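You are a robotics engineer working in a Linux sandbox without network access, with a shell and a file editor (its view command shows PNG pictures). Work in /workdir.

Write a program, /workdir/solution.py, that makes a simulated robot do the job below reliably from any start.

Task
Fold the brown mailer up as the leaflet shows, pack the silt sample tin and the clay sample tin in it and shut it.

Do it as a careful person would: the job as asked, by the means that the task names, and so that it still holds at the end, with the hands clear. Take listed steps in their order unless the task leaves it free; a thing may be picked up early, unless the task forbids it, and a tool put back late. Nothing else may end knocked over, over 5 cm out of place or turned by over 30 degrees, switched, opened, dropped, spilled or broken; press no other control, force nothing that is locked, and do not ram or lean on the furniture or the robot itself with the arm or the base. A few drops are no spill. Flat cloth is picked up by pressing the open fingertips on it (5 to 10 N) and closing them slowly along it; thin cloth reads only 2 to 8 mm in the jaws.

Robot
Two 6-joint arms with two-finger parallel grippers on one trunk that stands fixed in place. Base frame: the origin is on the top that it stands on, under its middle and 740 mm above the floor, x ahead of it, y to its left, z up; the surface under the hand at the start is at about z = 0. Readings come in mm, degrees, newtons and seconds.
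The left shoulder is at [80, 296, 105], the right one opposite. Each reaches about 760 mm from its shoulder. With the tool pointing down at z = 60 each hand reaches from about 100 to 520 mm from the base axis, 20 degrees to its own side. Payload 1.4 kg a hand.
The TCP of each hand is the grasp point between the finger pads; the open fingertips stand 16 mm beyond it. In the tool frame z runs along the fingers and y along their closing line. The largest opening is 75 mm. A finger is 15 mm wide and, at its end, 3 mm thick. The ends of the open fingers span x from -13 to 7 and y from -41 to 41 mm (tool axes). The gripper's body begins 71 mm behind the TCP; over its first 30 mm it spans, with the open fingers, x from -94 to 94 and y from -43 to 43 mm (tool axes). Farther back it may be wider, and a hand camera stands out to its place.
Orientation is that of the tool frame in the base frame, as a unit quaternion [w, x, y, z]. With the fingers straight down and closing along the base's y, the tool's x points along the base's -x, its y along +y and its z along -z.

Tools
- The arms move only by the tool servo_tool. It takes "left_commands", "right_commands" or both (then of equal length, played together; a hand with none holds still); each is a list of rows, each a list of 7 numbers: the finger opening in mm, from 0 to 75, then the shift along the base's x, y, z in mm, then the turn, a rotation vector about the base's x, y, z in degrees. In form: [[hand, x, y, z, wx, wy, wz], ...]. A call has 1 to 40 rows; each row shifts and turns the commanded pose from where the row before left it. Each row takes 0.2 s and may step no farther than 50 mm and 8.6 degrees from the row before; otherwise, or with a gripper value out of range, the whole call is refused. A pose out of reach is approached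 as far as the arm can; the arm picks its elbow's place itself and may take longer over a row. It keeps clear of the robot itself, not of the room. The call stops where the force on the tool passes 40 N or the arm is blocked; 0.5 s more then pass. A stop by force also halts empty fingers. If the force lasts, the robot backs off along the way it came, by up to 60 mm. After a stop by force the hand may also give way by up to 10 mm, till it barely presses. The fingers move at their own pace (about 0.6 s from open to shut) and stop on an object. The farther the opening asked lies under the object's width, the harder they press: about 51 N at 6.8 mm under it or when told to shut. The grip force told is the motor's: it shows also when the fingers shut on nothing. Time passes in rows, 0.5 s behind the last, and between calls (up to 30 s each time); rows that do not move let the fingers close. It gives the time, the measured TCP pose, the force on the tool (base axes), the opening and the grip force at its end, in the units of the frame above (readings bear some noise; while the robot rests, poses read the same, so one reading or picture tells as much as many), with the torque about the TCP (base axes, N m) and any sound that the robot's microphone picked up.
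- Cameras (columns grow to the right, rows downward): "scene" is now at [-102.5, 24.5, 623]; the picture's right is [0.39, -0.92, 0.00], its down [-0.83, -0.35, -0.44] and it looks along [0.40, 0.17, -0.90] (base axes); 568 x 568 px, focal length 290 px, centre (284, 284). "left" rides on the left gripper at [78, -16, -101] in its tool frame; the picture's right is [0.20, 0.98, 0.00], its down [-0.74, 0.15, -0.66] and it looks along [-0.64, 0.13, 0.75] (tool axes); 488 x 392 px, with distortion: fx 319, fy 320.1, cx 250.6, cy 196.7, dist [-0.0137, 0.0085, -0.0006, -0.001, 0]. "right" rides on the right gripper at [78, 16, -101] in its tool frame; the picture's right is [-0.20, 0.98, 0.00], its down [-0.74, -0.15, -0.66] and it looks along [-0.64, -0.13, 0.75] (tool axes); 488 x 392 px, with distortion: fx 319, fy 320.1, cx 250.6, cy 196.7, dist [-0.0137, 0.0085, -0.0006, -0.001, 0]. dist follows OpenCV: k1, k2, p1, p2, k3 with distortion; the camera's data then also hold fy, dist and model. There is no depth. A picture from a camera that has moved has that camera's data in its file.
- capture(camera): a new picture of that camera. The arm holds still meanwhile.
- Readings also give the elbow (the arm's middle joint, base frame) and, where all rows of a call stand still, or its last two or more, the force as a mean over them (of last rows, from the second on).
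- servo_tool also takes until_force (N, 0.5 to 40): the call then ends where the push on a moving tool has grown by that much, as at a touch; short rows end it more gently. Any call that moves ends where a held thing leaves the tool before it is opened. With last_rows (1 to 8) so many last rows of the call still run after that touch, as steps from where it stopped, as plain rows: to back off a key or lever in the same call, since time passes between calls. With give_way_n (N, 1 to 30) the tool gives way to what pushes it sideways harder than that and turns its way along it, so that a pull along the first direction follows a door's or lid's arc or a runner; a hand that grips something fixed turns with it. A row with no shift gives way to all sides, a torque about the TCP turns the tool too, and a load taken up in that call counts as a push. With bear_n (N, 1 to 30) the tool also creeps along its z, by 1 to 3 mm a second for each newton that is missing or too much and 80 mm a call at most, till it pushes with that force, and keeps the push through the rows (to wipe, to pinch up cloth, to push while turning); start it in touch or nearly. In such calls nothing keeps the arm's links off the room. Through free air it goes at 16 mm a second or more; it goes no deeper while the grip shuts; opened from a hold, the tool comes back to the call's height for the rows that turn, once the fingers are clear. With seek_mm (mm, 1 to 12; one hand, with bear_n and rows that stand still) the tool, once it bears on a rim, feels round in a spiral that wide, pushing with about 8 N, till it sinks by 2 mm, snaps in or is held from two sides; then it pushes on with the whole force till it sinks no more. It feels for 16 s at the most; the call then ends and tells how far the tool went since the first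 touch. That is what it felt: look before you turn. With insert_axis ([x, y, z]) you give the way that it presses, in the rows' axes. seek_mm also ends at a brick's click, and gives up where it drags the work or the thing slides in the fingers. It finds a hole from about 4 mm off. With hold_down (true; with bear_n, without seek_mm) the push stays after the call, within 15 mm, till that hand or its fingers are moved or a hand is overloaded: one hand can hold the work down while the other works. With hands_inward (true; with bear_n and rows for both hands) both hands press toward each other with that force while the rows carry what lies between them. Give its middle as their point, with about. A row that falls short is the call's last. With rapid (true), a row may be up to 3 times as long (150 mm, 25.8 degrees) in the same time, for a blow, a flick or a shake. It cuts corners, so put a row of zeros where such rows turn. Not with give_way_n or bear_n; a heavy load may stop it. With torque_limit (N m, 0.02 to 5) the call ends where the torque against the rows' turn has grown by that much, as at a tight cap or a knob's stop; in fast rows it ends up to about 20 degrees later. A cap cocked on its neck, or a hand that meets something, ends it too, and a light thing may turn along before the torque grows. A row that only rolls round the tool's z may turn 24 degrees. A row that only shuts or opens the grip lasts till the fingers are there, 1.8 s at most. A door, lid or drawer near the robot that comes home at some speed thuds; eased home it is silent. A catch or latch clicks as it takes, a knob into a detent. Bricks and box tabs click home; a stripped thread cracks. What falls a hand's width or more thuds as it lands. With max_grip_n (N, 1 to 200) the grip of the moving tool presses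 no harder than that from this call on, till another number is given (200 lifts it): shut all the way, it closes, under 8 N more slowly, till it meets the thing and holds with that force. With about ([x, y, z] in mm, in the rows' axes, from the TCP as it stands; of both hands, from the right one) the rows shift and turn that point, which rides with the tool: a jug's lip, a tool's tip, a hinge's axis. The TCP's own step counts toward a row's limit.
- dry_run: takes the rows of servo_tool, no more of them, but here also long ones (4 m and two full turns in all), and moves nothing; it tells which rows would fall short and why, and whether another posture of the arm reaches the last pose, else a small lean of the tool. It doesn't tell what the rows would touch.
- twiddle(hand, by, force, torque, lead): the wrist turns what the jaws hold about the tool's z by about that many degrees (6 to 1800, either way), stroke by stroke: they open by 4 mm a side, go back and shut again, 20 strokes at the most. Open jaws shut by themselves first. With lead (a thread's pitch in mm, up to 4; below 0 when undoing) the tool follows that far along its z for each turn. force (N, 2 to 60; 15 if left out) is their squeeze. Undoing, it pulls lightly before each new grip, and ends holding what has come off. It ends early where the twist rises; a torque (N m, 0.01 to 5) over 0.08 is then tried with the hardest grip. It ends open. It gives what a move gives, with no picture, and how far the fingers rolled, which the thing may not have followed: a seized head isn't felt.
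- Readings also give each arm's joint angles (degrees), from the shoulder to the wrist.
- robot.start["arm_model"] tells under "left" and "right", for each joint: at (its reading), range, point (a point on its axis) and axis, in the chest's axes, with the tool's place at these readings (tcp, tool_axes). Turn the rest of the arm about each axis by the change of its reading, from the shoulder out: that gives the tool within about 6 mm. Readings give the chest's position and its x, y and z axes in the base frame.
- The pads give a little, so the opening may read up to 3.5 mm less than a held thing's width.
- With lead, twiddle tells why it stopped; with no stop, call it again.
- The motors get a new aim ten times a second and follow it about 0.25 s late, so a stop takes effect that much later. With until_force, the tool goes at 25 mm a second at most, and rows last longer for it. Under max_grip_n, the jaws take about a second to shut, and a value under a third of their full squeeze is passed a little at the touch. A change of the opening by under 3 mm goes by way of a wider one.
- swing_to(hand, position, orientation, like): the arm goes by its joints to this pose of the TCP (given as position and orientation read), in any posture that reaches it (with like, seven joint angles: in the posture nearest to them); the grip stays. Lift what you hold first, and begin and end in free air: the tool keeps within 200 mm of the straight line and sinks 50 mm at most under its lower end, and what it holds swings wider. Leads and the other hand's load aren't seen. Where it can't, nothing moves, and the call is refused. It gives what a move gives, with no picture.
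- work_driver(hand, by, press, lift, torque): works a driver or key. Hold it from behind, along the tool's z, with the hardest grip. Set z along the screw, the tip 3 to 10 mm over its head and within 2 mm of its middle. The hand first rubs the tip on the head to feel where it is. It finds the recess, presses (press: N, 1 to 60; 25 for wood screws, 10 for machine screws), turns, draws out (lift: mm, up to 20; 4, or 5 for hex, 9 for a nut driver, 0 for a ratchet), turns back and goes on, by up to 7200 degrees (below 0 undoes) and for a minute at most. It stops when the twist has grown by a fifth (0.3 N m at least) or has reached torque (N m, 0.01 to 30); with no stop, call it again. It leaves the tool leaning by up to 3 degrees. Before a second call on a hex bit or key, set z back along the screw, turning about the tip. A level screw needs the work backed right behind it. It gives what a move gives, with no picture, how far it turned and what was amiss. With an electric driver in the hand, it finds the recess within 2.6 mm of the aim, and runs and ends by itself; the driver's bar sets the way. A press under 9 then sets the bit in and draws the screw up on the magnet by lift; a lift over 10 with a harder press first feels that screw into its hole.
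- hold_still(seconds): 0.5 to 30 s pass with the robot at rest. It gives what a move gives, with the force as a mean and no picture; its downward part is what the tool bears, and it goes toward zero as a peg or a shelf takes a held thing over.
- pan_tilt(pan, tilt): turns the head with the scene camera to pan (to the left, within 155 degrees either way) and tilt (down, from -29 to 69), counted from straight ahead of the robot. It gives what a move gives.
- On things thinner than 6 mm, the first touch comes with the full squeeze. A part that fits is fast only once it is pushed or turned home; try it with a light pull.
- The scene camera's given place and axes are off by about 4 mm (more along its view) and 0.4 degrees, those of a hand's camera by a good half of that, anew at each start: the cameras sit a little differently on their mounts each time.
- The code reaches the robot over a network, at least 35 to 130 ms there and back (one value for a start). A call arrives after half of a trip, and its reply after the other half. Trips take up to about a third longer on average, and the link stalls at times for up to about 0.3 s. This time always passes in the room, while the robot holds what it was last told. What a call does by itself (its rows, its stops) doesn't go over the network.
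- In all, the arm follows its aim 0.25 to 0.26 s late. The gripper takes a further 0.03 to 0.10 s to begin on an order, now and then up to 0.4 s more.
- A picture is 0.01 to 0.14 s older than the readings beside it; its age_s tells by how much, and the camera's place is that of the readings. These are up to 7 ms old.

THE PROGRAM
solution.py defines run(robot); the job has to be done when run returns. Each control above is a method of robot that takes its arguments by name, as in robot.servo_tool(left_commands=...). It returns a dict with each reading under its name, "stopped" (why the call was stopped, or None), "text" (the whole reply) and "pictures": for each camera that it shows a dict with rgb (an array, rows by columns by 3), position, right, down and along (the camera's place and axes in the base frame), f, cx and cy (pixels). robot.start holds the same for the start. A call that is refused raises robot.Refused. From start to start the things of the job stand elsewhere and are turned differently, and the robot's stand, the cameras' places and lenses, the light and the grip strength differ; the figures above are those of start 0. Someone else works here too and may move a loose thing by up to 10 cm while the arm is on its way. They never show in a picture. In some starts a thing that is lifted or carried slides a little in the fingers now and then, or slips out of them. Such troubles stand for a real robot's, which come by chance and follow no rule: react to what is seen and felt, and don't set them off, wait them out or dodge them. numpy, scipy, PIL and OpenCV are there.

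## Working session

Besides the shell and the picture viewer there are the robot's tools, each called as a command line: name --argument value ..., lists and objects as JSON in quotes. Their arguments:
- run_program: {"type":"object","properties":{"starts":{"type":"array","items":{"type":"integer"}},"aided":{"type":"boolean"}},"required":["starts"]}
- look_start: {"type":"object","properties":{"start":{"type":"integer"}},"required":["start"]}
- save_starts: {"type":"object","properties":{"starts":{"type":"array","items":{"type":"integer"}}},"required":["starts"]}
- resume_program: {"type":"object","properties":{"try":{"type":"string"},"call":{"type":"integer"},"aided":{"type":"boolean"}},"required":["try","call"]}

Start 0 reads:
clock: 0.0
left_position: [390.0, 219.3, 131.9]
left_orientation: [0.005, 0.001, 1.0, -0.002]
left_wrist_force: [0.1, -0.3, 0.1]
left_ft_torque: [0.01, -0.02, 0.01]
left_finger_gap: 75.2
left_grip_force: 0.1
left_joint angles: [12.2, 24.4, 0.0, 73.1, 81.8, 89.9, 12.0]
left_elbow: [186.0, 272.9, 345.0]
right_position: [399.4, -297.2, 130.8]
right_orientation: [0.004, 0.003, 1.0, 0.003]
right_wrist_force: [-0.7, -0.5, 0.2]
right_ft_torque: [-0.01, 0.02, -0.03]
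right_finger_gap: 75.2
right_grip_force: 0.0
right_joint angles: [0.2, 24.9, 0.0, 72.8, 82.0, 89.7, 0.5]
right_elbow: [190.9, -298.9, 345.0]
chest position: [-0.0, 0.0, 104.8]
chest axes: [[1.0, 0.0, 0.0], [0.0, 1.0, 0.0], [0.0, 0.0, 1.0]]
head pan, tilt: [23.0, 63.9]
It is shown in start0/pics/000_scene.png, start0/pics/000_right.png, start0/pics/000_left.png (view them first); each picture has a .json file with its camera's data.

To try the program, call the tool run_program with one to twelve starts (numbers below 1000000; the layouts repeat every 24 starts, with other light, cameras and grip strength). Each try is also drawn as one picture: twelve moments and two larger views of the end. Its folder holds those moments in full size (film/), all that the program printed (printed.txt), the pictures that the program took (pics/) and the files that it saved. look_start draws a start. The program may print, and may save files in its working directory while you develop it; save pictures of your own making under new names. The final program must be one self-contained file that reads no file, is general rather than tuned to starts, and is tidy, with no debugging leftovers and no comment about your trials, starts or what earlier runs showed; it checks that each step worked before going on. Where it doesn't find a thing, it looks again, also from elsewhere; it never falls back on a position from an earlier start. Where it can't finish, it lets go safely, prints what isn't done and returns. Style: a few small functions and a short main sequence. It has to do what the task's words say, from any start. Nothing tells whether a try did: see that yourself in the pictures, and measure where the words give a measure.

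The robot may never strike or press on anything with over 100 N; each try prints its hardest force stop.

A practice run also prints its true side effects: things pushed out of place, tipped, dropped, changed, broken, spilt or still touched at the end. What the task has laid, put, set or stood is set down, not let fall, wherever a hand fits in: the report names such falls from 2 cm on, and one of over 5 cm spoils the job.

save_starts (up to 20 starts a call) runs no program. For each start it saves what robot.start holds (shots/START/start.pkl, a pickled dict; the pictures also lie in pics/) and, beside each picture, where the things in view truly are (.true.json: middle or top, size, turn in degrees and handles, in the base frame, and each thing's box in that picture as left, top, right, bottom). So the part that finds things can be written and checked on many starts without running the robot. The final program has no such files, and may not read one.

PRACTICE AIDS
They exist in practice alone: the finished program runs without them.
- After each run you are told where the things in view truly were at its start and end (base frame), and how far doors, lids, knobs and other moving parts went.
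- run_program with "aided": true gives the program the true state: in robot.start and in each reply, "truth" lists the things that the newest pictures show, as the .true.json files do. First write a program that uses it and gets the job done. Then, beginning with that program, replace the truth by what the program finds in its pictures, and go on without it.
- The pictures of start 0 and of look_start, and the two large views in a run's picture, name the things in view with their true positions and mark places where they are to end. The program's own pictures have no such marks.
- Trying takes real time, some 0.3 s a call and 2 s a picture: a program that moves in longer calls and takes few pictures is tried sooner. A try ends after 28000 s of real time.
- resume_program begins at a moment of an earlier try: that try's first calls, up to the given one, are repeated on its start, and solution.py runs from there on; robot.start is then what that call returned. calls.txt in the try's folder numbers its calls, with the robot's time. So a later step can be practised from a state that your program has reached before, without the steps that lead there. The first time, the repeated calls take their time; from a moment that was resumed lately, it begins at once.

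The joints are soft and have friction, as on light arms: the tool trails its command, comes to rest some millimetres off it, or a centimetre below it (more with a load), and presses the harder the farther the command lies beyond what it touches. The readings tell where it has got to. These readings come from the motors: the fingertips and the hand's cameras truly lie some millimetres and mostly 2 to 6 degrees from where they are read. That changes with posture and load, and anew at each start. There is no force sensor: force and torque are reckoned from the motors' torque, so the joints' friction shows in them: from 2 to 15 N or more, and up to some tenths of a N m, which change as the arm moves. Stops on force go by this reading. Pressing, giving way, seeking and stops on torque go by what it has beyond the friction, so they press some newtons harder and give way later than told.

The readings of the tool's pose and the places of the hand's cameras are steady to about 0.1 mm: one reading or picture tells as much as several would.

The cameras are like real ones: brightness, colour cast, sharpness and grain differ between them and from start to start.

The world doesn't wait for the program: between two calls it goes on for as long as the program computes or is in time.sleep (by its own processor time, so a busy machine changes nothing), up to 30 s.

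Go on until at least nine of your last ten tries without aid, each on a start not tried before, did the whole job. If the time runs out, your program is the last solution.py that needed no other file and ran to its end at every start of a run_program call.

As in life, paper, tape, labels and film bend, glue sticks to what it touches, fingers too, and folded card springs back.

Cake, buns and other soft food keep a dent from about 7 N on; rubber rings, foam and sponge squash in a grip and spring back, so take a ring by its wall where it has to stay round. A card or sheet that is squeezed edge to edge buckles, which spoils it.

```bash
cd /workdir; ls -laR . | head -50; cat start0/pics/*.json; nproc; free -g; python3 -c "import numpy, scipy, cv2, PIL; print(numpy.__version__, scipy.__version__, cv2.__version__, PIL.__version__)"; pip list 2>/dev/null
```

```text
.:
total 16
drwxr-xr-x  4 agent agent 4096 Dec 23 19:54 .
drwxr-xr-x 22 root  root  4096 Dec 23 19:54 ..
drwxr-xr-x  2 agent agent 4096 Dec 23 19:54 pics
drwxr-xr-x  3 agent agent 4096 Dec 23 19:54 start0

./pics:
total 8
drwxr-xr-x 2 agent agent 4096 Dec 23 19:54 .
drwxr-xr-x 4 agent agent 4096 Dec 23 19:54 ..

./start0:
total 12
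drwxr-xr-x 3 agent agent 4096 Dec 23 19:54 .
drwxr-xr-x 4 agent agent 4096 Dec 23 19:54 ..
drwxr-xr-x 2 agent agent 4096 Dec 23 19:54 pics

./start0/pics:
total 1000
drwxr-xr-x 2 agent agent   4096 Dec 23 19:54 .
drwxr-xr-x 3 agent agent   4096 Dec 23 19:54 ..
-rw-r--r-- 1 agent agent    273 Jan  1  1970 000_left.json
-rw-r--r-- 1 agent agent 266877 Jan  1  1970 000_left.png
-rw-r--r-- 1 agent agent    274 Jan  1  1970 000_right.json
-rw-r--r-- 1 agent agent 216104 Jan  1  1970 000_right.png
-rw-r--r-- 1 agent agent    195 Jan  1  1970 000_scene.json
-rw-r--r-- 1 agent agent 513160 Jan  1  1970 000_scene.png
{"position": [310.7, 204.3, 231.9], "right": [-0.201, 0.9796, -0.0063], "down": [0.7313, 0.1543, 0.6644], "along": [0.6518, 0.129, -0.7474], "f": 319.0, "cx": 250.6, "cy": 196.7, "fy": 320.1, "dist": [-0.0137, 0.0085, -0.0006, -0.001, 0], "model": "radial", "age_s": 0.115}{"position": [320.9, -280.2, 230.6], "right": [0.2071, 0.9783, 0.0068], "down": [0.7332, -0.1597, 0.661], "along": [0.6477, -0.132, -0.7504], "f": 319.0, "cx": 250.6, "cy": 196.7, "fy": 320.1, "dist": [-0.0137, 0.0085, -0.0006, -0.001, 0], "model": "radial", "age_s": 0.118}{"position": [-102.5, 24.5, 623.0], "right": [0.3912, -0.9203, 0.0], "down": [-0.8268, -0.3514, -0.4393], "along": [0.4043, 0.1718, -0.8984], "f": 289.6, "cx": 284.0, "cy": 284.0, "age_s": 0.108}2
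               total        used        free      shared  buff/cache   available
Mem:               3           0           3           0           0           3
Swap:              0           0           0
2.3.5 1.16.1 4.12.0 12.3.0
```

View /workdir/start0/pics/000_scene.png

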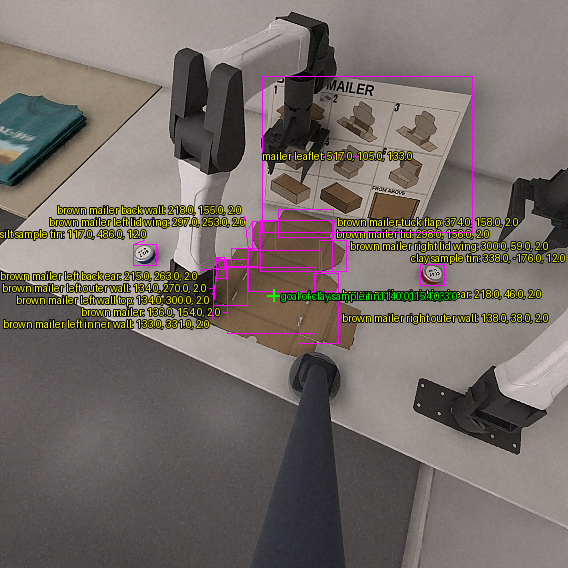

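View /workdir/start0/pics/000_right.png

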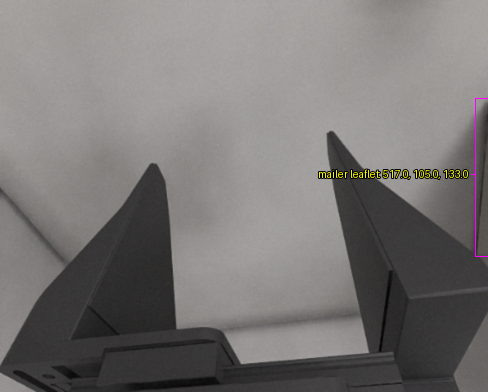

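View /workdir/start0/pics/000_left.png

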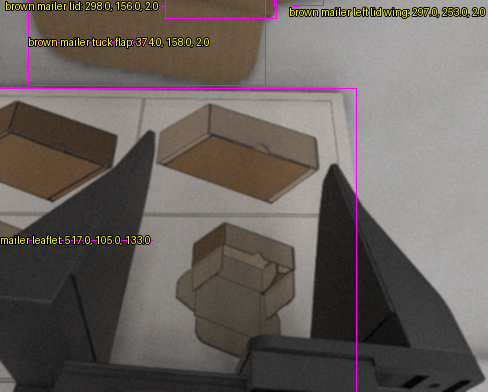

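save_starts --starts '[0,1,2,3,4,5,6,7,8,9,10,11,12,13,14,15,16,17,18,19]'

```text
shots/0: start.pkl, pics/000_scene.true.json, pics/000_right.true.json, pics/000_left.true.json
shots/1: start.pkl, pics/000_scene.true.json, pics/000_right.true.json, pics/000_left.true.json
shots/2: start.pkl, pics/000_scene.true.json, pics/000_right.true.json, pics/000_left.true.json
shots/3: start.pkl, pics/000_scene.true.json, pics/000_right.true.json, pics/000_left.true.json
shots/4: start.pkl, pics/000_scene.true.json, pics/000_right.true.json, pics/000_left.true.json
shots/5: start.pkl, pics/000_scene.true.json, pics/000_right.true.json, pics/000_left.true.json
shots/6: start.pkl, pics/000_scene.true.json, pics/000_right.true.json, pics/000_left.true.json
shots/7: start.pkl, pics/000_scene.true.json, pics/000_right.true.json, pics/000_left.true.json
shots/8: start.pkl, pics/000_scene.true.json, pics/000_right.true.json, pics/000_left.true.json
shots/9: start.pkl, pics/000_scene.true.json, pics/000_right.true.json, pics/000_left.true.json
shots/10: start.pkl, pics/000_scene.true.json, pics/000_right.true.json, pics/000_left.true.json
shots/11: start.pkl, pics/000_scene.true.json, pics/000_right.true.json, pics/000_left.true.json
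shots/12: start.pkl, pics/000_scene.true.json, pics/000_right.true.json, pics/000_left.true.json
shots/13: start.pkl, pics/000_scene.true.json, pics/000_right.true.json, pics/000_left.true.json
shots/14: start.pkl, pics/000_scene.true.json, pics/000_right.true.json, pics/000_left.true.json
shots/15: start.pkl, pics/000_scene.true.json, pics/000_right.true.json, pics/000_left.true.json
shots/16: start.pkl, pics/000_scene.true.json, pics/000_right.true.json, pics/000_left.true.json
shots/17: start.pkl, pics/000_scene.true.json, pics/000_right.true.json, pics/000_left.true.json
shots/18: start.pkl, pics/000_scene.true.json, pics/000_right.true.json, pics/000_left.true.json
shots/19: start.pkl, pics/000_scene.true.json, pics/000_right.true.json, pics/000_left.true.json
```

save_starts --starts '[20,21,22,23]'

```text
shots/20: start.pkl, pics/000_scene.true.json, pics/000_right.true.json, pics/000_left.true.json
shots/21: start.pkl, pics/000_scene.true.json, pics/000_right.true.json, pics/000_left.true.json
shots/22: start.pkl, pics/000_scene.true.json, pics/000_right.true.json, pics/000_left.true.json
shots/23: start.pkl, pics/000_scene.true.json, pics/000_right.true.json, pics/000_left.true.json
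```

```bash
cd /workdir; ls shots/0/pics; python3 -c "
import json,pickle
for t in json.load(open('shots/0/pics/000_scene.true.json')) if isinstance(json.load(open('shots/0/pics/000_scene.true.json')),list) else [json.load(open('shots/0/pics/000_scene.true.json'))]: print(t)
s=pickle.load(open('shots/0/start.pkl','rb'))
for k,v in s.items():
    if k!='pictures': print(k,v)
    else:
        for c in v: print(c,{a:(b if a!='rgb' else b.shape) for a,b in v[c].items()})
"
python3 -c "
from PIL import Image
import numpy as np
for k in range(2):
    M=Image.new('RGB',(568*4,568*3))
    for i in range(12):
        M.paste(Image.open(f'shots/{i+12*k}/pics/000_scene.png'),(568*(i%4),568*(i//4)))
    M.save(f'/tmp/m{k}.png')
"
```

```text
000_left.json
000_left.png
000_left.true.json
000_right.json
000_right.png
000_right.true.json
000_scene.json
000_scene.png
000_scene.true.json
{'time_s': 0.0, 'things': [{'name': 'brown mailer', 'centre': [136.0, 154.0, 2.0], 'size': [176.0, 108.0, 3.0], 'yaw': -89.0, 'tilt': 0, 'foot_top_z': [0.0, 3.0], 'box': [227, 267, 315, 333]}, {'name': 'silt sample tin', 'centre': [117.0, 486.0, 12.0], 'size': [47.0, 47.0, 23.0], 'yaw': 150.0, 'tilt': 0, 'foot_top_z': [0.0, 23.0], 'box': [133, 244, 156, 265]}, {'name': 'brown mailer inside', 'top': [140.0, 154.0, 3.0], 'size': [132.0, 81.0], 'yaw': -89.0}, {'name': 'clay sample tin', 'centre': [338.0, -176.0, 12.0], 'size': [47.0, 47.0, 23.0], 'yaw': 123.0, 'tilt': 0, 'foot_top_z': [0.0, 23.0], 'box': [420, 264, 444, 285]}, {'name': 'brown mailer tuck flap', 'centre': [374.0, 158.0, 2.0], 'handles': [[390.0, 158.0, 2.0]], 'moves': 'turns', 'axis': [0.02, -1.0, 0.0], 'pivot': [350.0, 157.0, 2.0], 'now': -0.0, 'shut_open': [90.0, 0.0], 'box': [278, 209, 333, 237]}, {'name': 'brown mailer left lid wing',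 'centre': [297.0, 253.0, 2.0], 'handles': [[308.0, 271.0, 2.0]], 'moves': 'turns', 'axis': [1.0, 0.02, 0.0], 'pivot': [295.0, 233.0, 2.0], 'now': 0.0, 'shut_open': [90.0, 0.0], 'box': [252, 221, 275, 250]}, {'name': 'brown mailer lid', 'centre': [298.0, 156.0, 2.0], 'moves': 'turns', 'axis': [0.02, -1.0, 0.0], 'pivot': [245.0, 155.0, 2.0], 'now': -0.0, 'shut_open': [90.0, 0.0], 'box': [260, 220, 332, 271]}, {'name': 'mailer leaflet', 'centre': [517.0, 105.0, 133.0], 'size': [420.0, 193.0, 265.0], 'yaw': -80.0, 'tilt': 0, 'foot_top_z': [0.0, 265.0], 'box': [262, 76, 472, 232]}, {'name': 'brown mailer left back ear', 'centre': [215.0, 263.0, 2.0], 'handles': [[210.0, 282.0, 2.0]], 'moves': 'turns', 'axis': [1.0, 0.02, 0.0], 'pivot': [217.0, 240.0, 2.0], 'now': 0.0, 'shut_open': [90.0, 0.0], 'box': [231, 248, 257, 266]}, {'name': 'brown mailer back wall', 'centre': [218.0, 155.0, 2.0], 'moves': 'turns', 'axis': [0.02, -1.0, 0.0], 'pivot': [190.0, 154.0, 2.0], 'now': -0.0, 'shut_open': [90.0, 0.0], 'box': [248, 250, 321, 291]}, {'name': 'brown mailer right lid wing', 'centre': [300.0, 59.0, 2.0], 'handles': [[312.0, 42.0, 2.0]], 'moves': 'turns', 'axis': [-1.0, -0.02, 0.0], 'pivot': [297.0, 79.0, 2.0], 'now': 0.0, 'shut_open': [90.0, 0.0], 'box': [319, 240, 346, 271]}, {'name': 'brown mailer right back ear', 'centre': [218.0, 46.0, 2.0], 'handles': [[215.0, 28.0, 2.0]], 'moves': 'turns', 'axis': [-1.0, -0.02, 0.0], 'pivot': [220.0, 70.0, 2.0], 'now': 0.0, 'shut_open': [90.0, 0.0], 'box': [314, 273, 338, 297]}, {'name': 'brown mailer left outer wall', 'centre': [134.0, 270.0, 2.0], 'moves': 'turns', 'axis': [1.0, 0.02, 0.0], 'pivot': [135.0, 242.0, 2.0], 'now': -0.0, 'shut_open': [90.0, 0.0], 'box': [213, 259, 247, 305]}, {'name': 'brown mailer left wall top', 'centre': [134.0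, 300.0, 2.0], 'moves': 'turns', 'axis': [1.0, 0.02, 0.0], 'pivot': [134.0, 297.0, 2.0], 'now': 0.0, 'shut_open': [90.0, 0.0], 'box': [216, 260, 226, 278]}, {'name': 'brown mailer left inner wall', 'centre': [133.0, 331.0, 2.0], 'handles': [[133.0, 350.0, 2.0]], 'moves': 'turns', 'axis': [1.0, 0.02, 0.0], 'pivot': [134.0, 304.0, 2.0], 'now': 0.0, 'shut_open': [90.0, 0.0], 'box': [216, 257, 224, 269]}, {'name': 'brown mailer right outer wall', 'centre': [138.0, 38.0, 2.0], 'moves': 'turns', 'axis': [-1.0, -0.02, 0.0], 'pivot': [138.0, 65.0, 2.0], 'now': -0.0, 'shut_open': [90.0, 0.0], 'box': [299, 291, 338, 343]}]}
stopped None
text clock: 0.0
left_position: [390.0, 219.3, 131.9]
left_orientation: [0.005, 0.001, 1.0, -0.002]
left_wrist_force: [0.1, -0.3, 0.1]
left_ft_torque: [0.01, -0.02, 0.01]
left_finger_gap: 75.2
left_grip_force: 0.1
left_joint angles: [12.2, 24.4, 0.0, 73.1, 81.8, 89.9, 12.0]
left_elbow: [186.0, 272.9, 345.0]
right_position: [399.4, -297.2, 130.8]
right_orientation: [0.004, 0.003, 1.0, 0.003]
right_wrist_force: [-0.7, -0.5, 0.2]
right_ft_torque: [-0.01, 0.02, -0.03]
right_finger_gap: 75.2
right_grip_force: 0.0
right_joint angles: [0.2, 24.9, 0.0, 72.8, 82.0, 89.7, 0.5]
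right_elbow: [190.9, -298.9, 345.0]
chest position: [-0.0, 0.0, 104.8]
chest axes: [[1.0, 0.0, 0.0], [0.0, 1.0, 0.0], [0.0, 0.0, 1.0]]
head pan, tilt: [23.0, 63.9]
clock 0.0
left_position [390.0, 219.3, 131.9]
left_orientation [0.005, 0.001, 1.0, -0.002]
left_wrist_force [0.1, -0.3, 0.1]
left_ft_torque [0.01, -0.02, 0.01]
left_finger_gap 75.2
left_grip_force 0.1
left_joint angles [12.2, 24.4, 0.0, 73.1, 81.8, 89.9, 12.0]
left_elbow [186.0, 272.9, 345.0]
right_position [399.4, -297.2, 130.8]
right_orientation [0.004, 0.003, 1.0, 0.003]
right_wrist_force [-0.7, -0.5, 0.2]
right_ft_torque [-0.01, 0.02, -0.03]
right_finger_gap 75.2
right_grip_force 0.0
right_joint angles [0.2, 24.9, 0.0, 72.8, 82.0, 89.7, 0.5]
right_elbow [190.9, -298.9, 345.0]
chest position [-0.0, 0.0, 104.8]
chest axes [[1.0, 0.0, 0.0], [0.0, 1.0, 0.0], [0.0, 0.0, 1.0]]
head pan, tilt [23.0, 63.9]
scene {'position': array([-102.5,   24.5,  623. ]), 'right': array([ 0.3912, -0.9203,  0.    ]), 'down': array([-0.8268, -0.3514, -0.4393]), 'along': array([ 0.4043,  0.1718, -0.8984]), 'f': 289.6, 'cx': 284.0, 'cy': 284.0, 'age_s': 0.108, 'rgb': (568, 568, 3)}
right {'position': array([ 320.9, -280.2,  230.6]), 'right': array([0.2071, 0.9783, 0.0068]), 'down': array([ 0.7332, -0.1597,  0.661 ]), 'along': array([ 0.6477, -0.132 , -0.7504]), 'f': 319.0, 'cx': 250.6, 'cy': 196.7, 'fy': 320.1, 'dist': array([-0.0137,  0.0085, -0.0006, -0.001 ,  0.    ]), 'model': 'radial', 'age_s': 0.118, 'rgb': (392, 488, 3)}
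left {'position': array([310.7, 204.3, 231.9]), 'right': array([-0.201 ,  0.9796, -0.0063]), 'down': array([0.7313, 0.1543, 0.6644]), 'along': array([ 0.6518,  0.129 , -0.7474]), 'f': 319.0, 'cx': 250.6, 'cy': 196.7, 'fy': 320.1, 'dist': array([-0.0137,  0.0085, -0.0006, -0.001 ,  0.    ]), 'model': 'radial', 'age_s': 0.115, 'rgb': (392, 488, 3)}
arm_model {'left': {'at': [12.16, 24.44, 0.0, 73.14, 81.78, 89.91, 12.03], 'range': [[-148.0, 173.0], [-88.0, 118.0], [0.0, 0.0], [2.0, 175.0], [-88.0, 88.0], [2.0, 178.0], [-118.0, 118.0]], 'point': [[60.0, 300.0, -40.9], [79.5, 295.8, 0.0], [79.5, 295.8, 0.0], [186.3, 272.7, 240.4], [431.4, 219.9, 267.6], [470.9, 211.4, 194.0], [432.6, 219.6, 158.3]], 'axis': [[0.0, 0.0, -1.0], [0.2107, 0.9775, 0.0], [0.0, 0.0, 0.0], [0.2107, 0.9775, 0.0], [0.2107, 0.9775, 0.0], [0.9775, -0.2107, 0.0111], [-0.0105, 0.0039, 0.9999]], 'slides': [False, False, False, False, False, False, False], 'tcp': [390.0, 219.2, 26.8], 'tool_axes': [[-0.9999, 0.0023, -0.0105], [0.0024, 1.0, -0.0039], [0.0105, -0.0039, -0.9999]]}, 'right': {'at': [0.25, 24.85, 0.0, 72.8, 81.99, 89.68, 0.51], 'range': [[-148.0, 173.0], [-88.0, 118.0], [0.0, 0.0], [2.0, 175.0], [-88.0, 88.0], [2.0, 178.0], [-118.0, 118.0]], 'point': [[60.0, -300.0, -40.9], [80.0, -299.9, 0.0], [80.0, -299.9, 0.0], [191.0, -299.4, 239.6], [441.8, -298.3, 266.4], [481.7, -298.2, 192.7], [442.4, -298.2, 157.1]], 'axis': [[0.0, 0.0, 1.0], [-0.0043, 1.0, 0.0], [0.0, 0.0, 0.0], [-0.0043, 1.0, 0.0], [-0.0043, 1.0, 0.0], [-1.0, -0.0043, -0.0062], [0.0062, 0.0056, -1.0]], 'slides': [False, False, False, False, False, False, False], 'tcp': [399.3, -297.2, 25.9], 'tool_axes': [[-1.0, 0.0046, -0.0062], [0.0046, 1.0, 0.0056], [0.0062, 0.0056, -1.0]]}}
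```

View /tmp/m0.png

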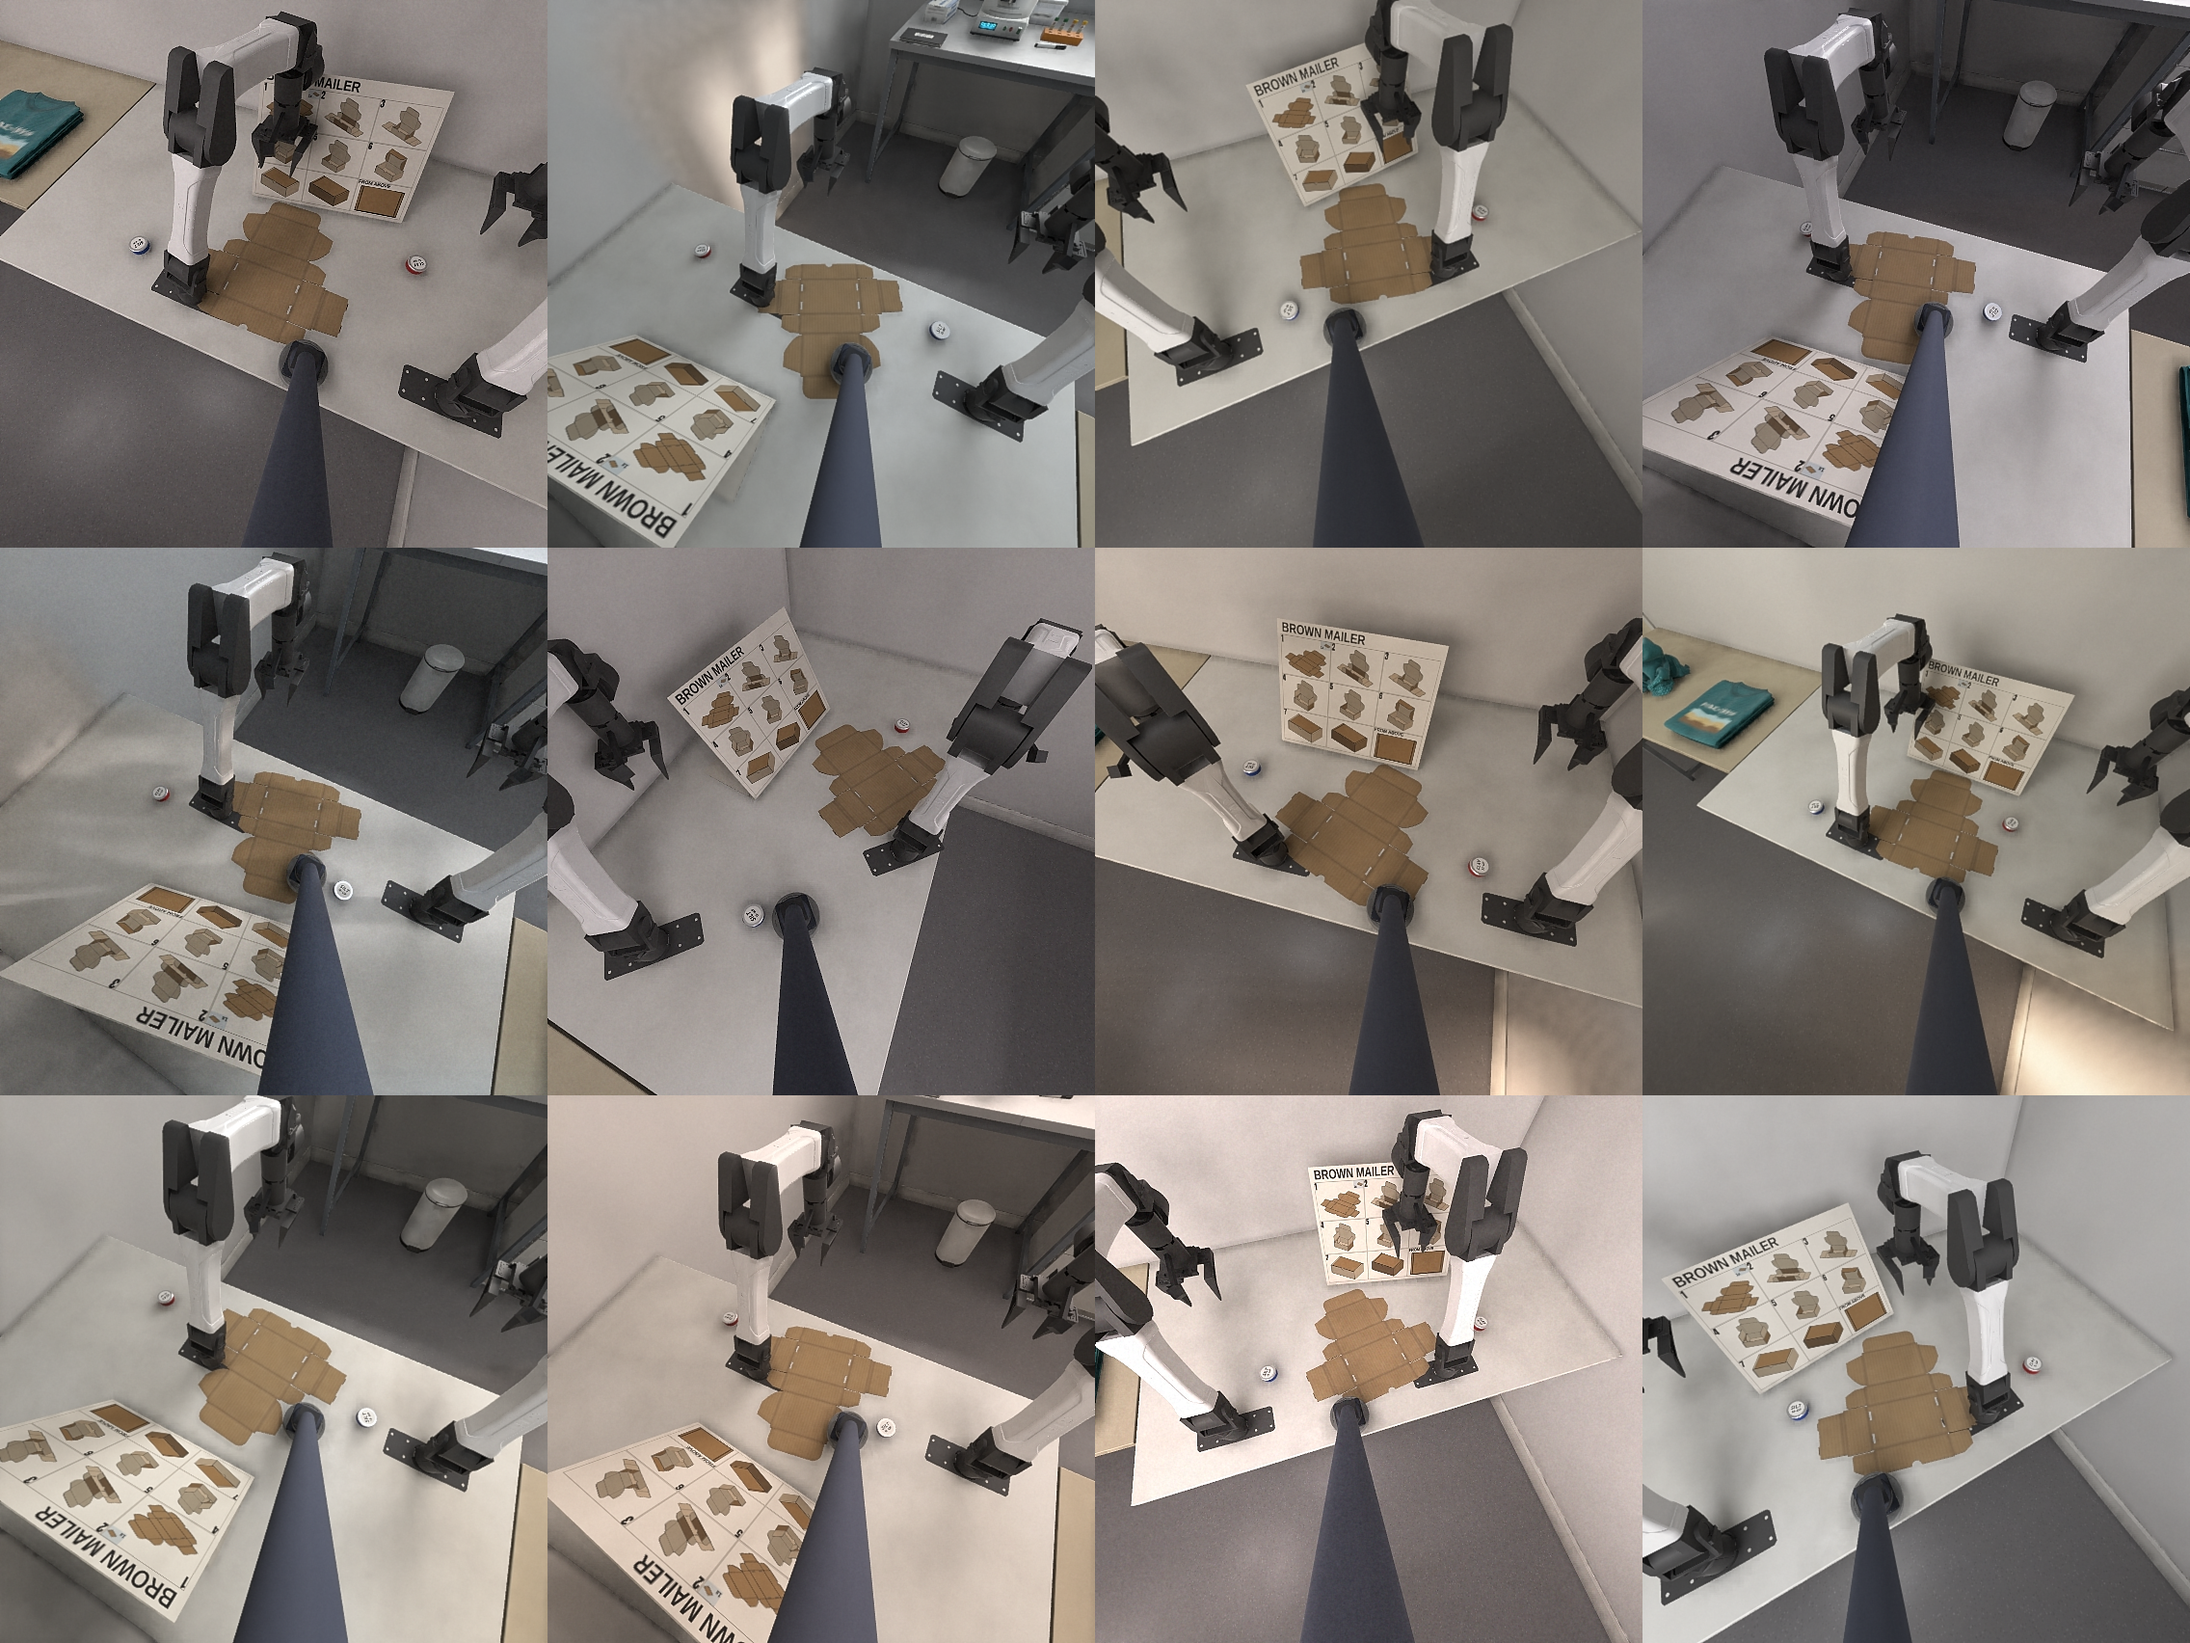

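View /tmp/m1.png

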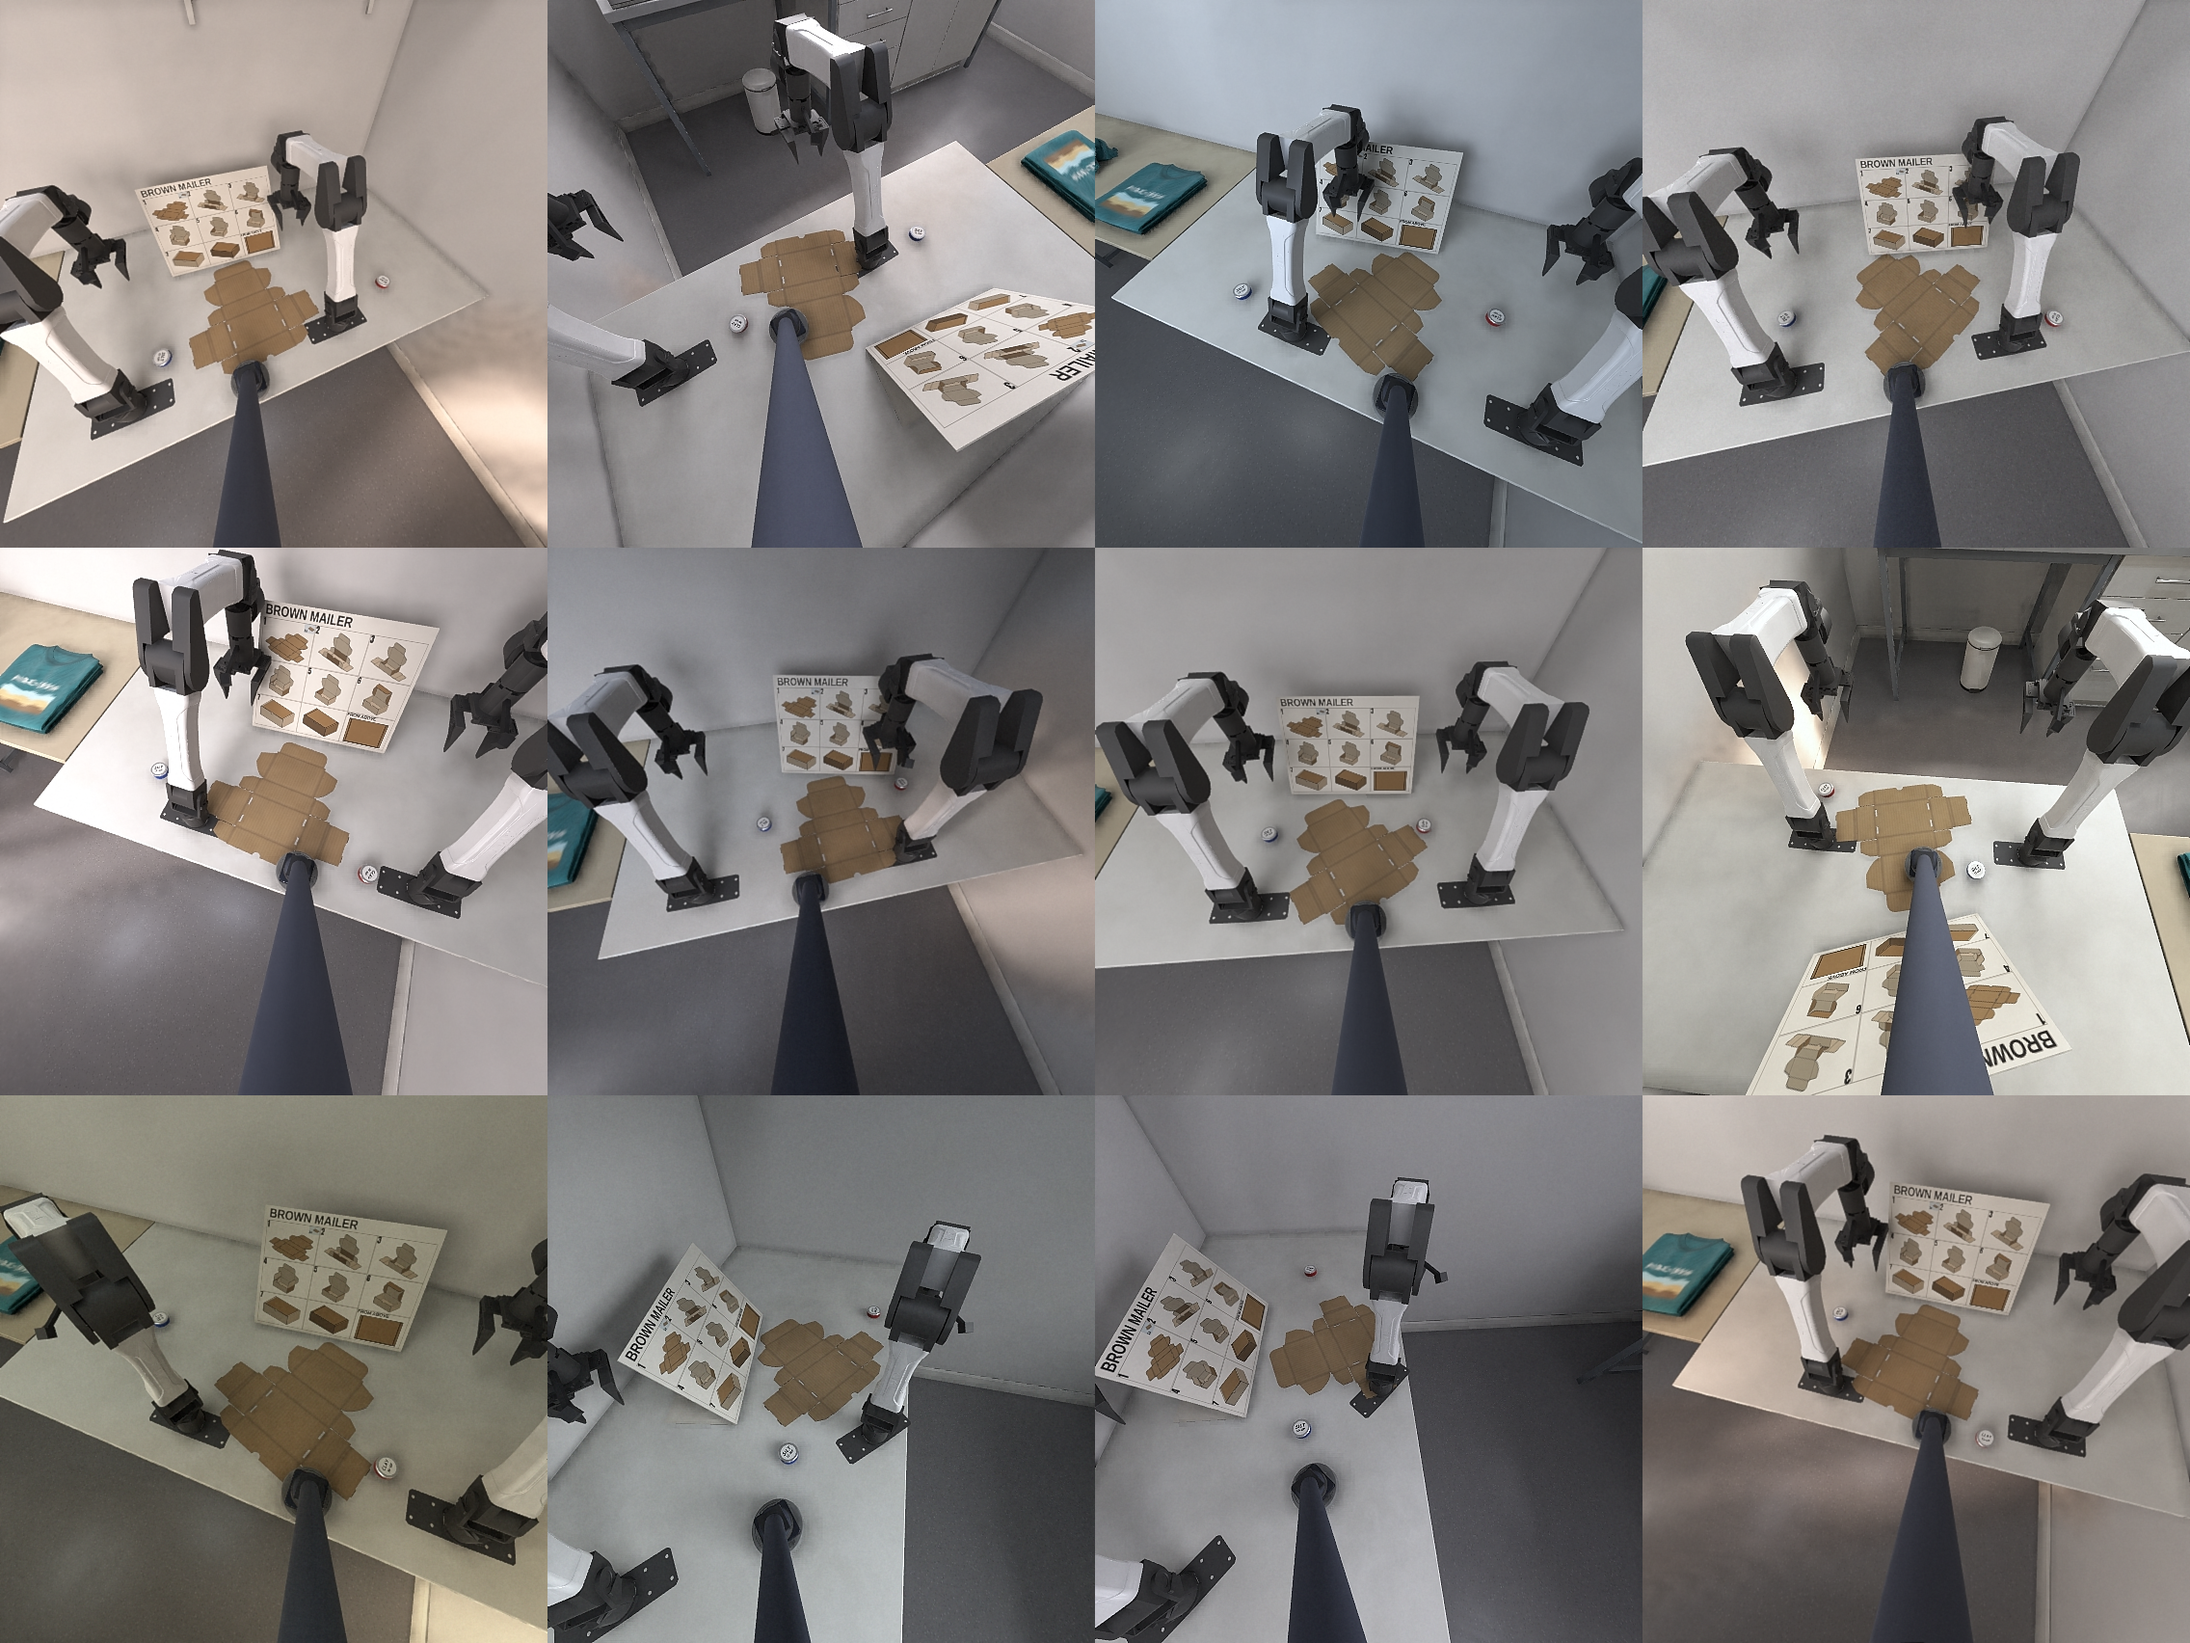

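```bash
cd /workdir; cat > /tmp/t.py <<'E'
import json,pickle,numpy as np
for i in range(24):
    T={}
    for c in ['scene','left','right']:
        for t in json.load(open(f'shots/{i}/pics/000_{c}.true.json'))['things']: T[t['name']]=t
    s=pickle.load(open(f'shots/{i}/start.pkl','rb'))
    m=T['brown mailer']
    g=lambda n: (T[n]['centre'][:2] if n in T else None)
    print(i,m['centre'],m['size'],m['yaw'],T['brown mailer inside']['size'],'silt',g('silt sample tin'),'clay',g('clay sample tin'),'leaf',g('mailer leaflet'),T.get('mailer leaflet',{}).get('yaw'), 'cam',s['pictures']['scene']['position'],s['pictures']['scene']['f'],s['head pan, tilt'], [n for n in T if 'mailer' not in n and 'sample tin' not in n], T.get('silt sample tin',{}).get('size'))
E
python3 /tmp/t.py
```

```text
0 [136.0, 154.0, 2.0] [176.0, 108.0, 3.0] -89.0 [132.0, 81.0] silt [117.0, 486.0] clay [338.0, -176.0] leaf [517.0, 105.0] -80.0 cam [-102.5   24.5  623. ] 289.6 [23.0, 63.9] [] [47.0, 47.0, 23.0]
1 [149.0, 128.0, 2.0] [176.0, 108.0, 3.0] 117.0 [132.0, 81.0] silt [187.0, -176.0] clay [101.0, 555.0] leaf None None cam [-101.3   30.   626.1] 237.7 [27.1, 61.2] [] [47.0, 47.0, 23.0]
2 [149.0, -141.0, 2.0] [176.0, 108.0, 3.0] -102.0 [132.0, 81.0] silt [100.0, 114.0] clay [172.0, -481.0] leaf [522.0, -202.0] -81.0 cam [-107.8  -21.   618.1] 252.7 [-21.9, 68.8] [] [47.0, 47.0, 23.0]
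3 [132.0, 124.0, 2.0] [176.0, 108.0, 3.0] 99.0 [132.0, 81.0] silt [77.0, -143.0] clay [155.0, 450.0] leaf None None cam [-106.4   17.7  618.1] 233.5 [18.3, 68.8] [] [47.0, 47.0, 23.0]
4 [158.0, 119.0, 2.0] [176.0, 108.0, 3.0] 103.0 [132.0, 81.0] silt [8.0, -101.0] clay [16.0, 486.0] leaf None None cam [-110.3   26.7  618. ] 232.6 [28.2, 68.8] [] [47.0, 47.0, 23.0]
5 [248.0, -348.0, 2.0] [176.0, 108.0, 3.0] -75.0 [132.0, 81.0] silt [40.0, 87.0] clay [434.0, -499.0] leaf [543.0, -94.0] -51.0 cam [-99.4 -22.9 625. ] 276.2 [-20.7, 62.2] [] [47.0, 47.0, 23.0]
6 [131.0, 134.0, 2.0] [176.0, 108.0, 3.0] -110.0 [132.0, 81.0] silt [282.0, 462.0] clay [148.0, -184.0] leaf None None cam [-98.6  15.7 623.8] 278.6 [14.4, 63.3] [] [47.0, 47.0, 23.0]
7 [148.0, 104.0, 2.0] [176.0, 108.0, 3.0] -87.0 [132.0, 81.0] silt [97.0, 475.0] clay [288.0, -111.0] leaf [511.0, 92.0] -92.0 cam [-101.7   26.3  624.3] 228.4 [24.3, 62.8] [] [47.0, 47.0, 23.0]
8 [150.0, 152.0, 2.0] [176.0, 108.0, 3.0] 84.0 [132.0, 81.0] silt [86.0, -136.0] clay [164.0, 529.0] leaf None None cam [-109.4   24.8  618. ] 248.0 [26.1, 68.8] [] [47.0, 47.0, 23.0]
9 [153.0, 145.0, 2.0] [176.0, 108.0, 3.0] 99.0 [132.0, 81.0] silt [54.0, -87.0] clay [170.0, 471.0] leaf None None cam [-106.    25.   620.5] 238.6 [24.8, 66.3] [] [47.0, 47.0, 23.0]
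10 [148.0, -116.0, 2.0] [176.0, 108.0, 3.0] -81.0 [132.0, 81.0] silt [187.0, 193.0] clay [168.0, -466.0] leaf [516.0, -262.0] -100.0 cam [-105.9  -15.9  618. ] 231.4 [-16.4, 68.8] [] [47.0, 47.0, 23.0]
11 [132.0, -129.0, 2.0] [176.0, 108.0, 3.0] -105.0 [132.0, 81.0] silt [270.0, 89.0] clay [105.0, -484.0] leaf [498.0, -23.0] -78.0 cam [-98.9 -32.9 629.6] 287.4 [-28.3, 58.2] [] [47.0, 47.0, 23.0]
12 [148.0, -65.0, 2.0] [176.0, 108.0, 3.0] -87.0 [132.0, 81.0] silt [154.0, 216.0] clay [126.0, -531.0] leaf [521.0, -55.0] -93.0 cam [-92.8 -27.1 633.3] 213.1 [-22.0, 55.3] [] [47.0, 47.0, 23.0]
13 [139.0, -136.0, 2.0] [176.0, 108.0, 3.0] 72.0 [132.0, 81.0] silt [51.0, -484.0] clay [84.0, 113.0] leaf None None cam [-111.6  -28.8  618. ] 227.1 [-30.8, 68.8] [] [47.0, 47.0, 23.0]
14 [173.0, 141.0, 2.0] [176.0, 108.0, 3.0] -114.0 [132.0, 81.0] silt [103.0, 499.0] clay [294.0, -195.0] leaf [521.0, 225.0] -80.0 cam [-93.2  27.1 632.9] 254.3 [22.1, 55.6] [] [47.0, 47.0, 23.0]
15 [182.0, -96.0, 2.0] [176.0, 108.0, 3.0] -54.0 [132.0, 81.0] silt [234.0, 309.0] clay [96.0, -450.0] leaf [508.0, -157.0] -95.0 cam [-90.4 -13.3 631.3] 235.6 [-10.8, 56.8] [] [47.0, 47.0, 23.0]
16 [120.0, 101.0, 2.0] [176.0, 108.0, 3.0] -95.0 [132.0, 81.0] silt [156.0, 460.0] clay [58.0, -170.0] leaf [519.0, 67.0] -86.0 cam [-106.8   18.5  618.1] 249.2 [19.2, 68.8] [] [47.0, 47.0, 23.0]
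17 [127.0, -135.0, 2.0] [176.0, 108.0, 3.0] -86.0 [132.0, 81.0] silt [238.0, 113.0] clay [303.0, -383.0] leaf [495.0, -193.0] -103.0 cam [-97.7 -12.6 623.9] 215.5 [-11.5, 63.1] [] [47.0, 47.0, 23.0]
18 [149.0, 2.0, 2.0] [176.0, 108.0, 3.0] -61.0 [132.0, 81.0] silt [273.0, 283.0] clay [274.0, -199.0] leaf [522.0, 22.0] -93.0 cam [-89.8  -4.3 630.7] 237.0 [-3.5, 57.3] [] [47.0, 47.0, 23.0]
19 [146.0, 71.0, 2.0] [176.0, 108.0, 3.0] 103.0 [132.0, 81.0] silt [2.0, -144.0] clay [217.0, 324.0] leaf None None cam [-103.9    4.9  618.1] 223.2 [5.0, 68.8] [] [47.0, 47.0, 23.0]
20 [140.0, 89.0, 2.0] [176.0, 108.0, 3.0] -111.0 [132.0, 81.0] silt [301.0, 538.0] clay [114.0, -144.0] leaf [514.0, 83.0] -84.0 cam [-95.5  24.7 629.3] 286.8 [21.0, 58.4] [] [47.0, 47.0, 23.0]
21 [281.0, -305.0, 2.0] [176.0, 108.0, 3.0] -79.0 [132.0, 81.0] silt [126.0, -89.0] clay [408.0, -582.0] leaf [496.0, -51.0] -34.0 cam [-97.5 -40.6 635.8] 272.6 [-33.0, 53.3] [] [47.0, 47.0, 23.0]
22 [232.0, -369.0, 2.0] [176.0, 108.0, 3.0] -23.0 [132.0, 81.0] silt [132.0, -67.0] clay [582.0, -493.0] leaf [487.0, -66.0] -45.0 cam [-115.1  -50.6  627.8] 249.7 [-48.4, 59.7] [] [47.0, 47.0, 23.0]
23 [136.0, 99.0, 2.0] [176.0, 108.0, 3.0] -102.0 [132.0, 81.0] silt [292.0, 365.0] clay [12.0, -140.0] leaf [517.0, 41.0] -90.0 cam [-101.7   14.2  620.9] 239.3 [13.6, 65.9] [] [47.0, 47.0, 23.0]
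```

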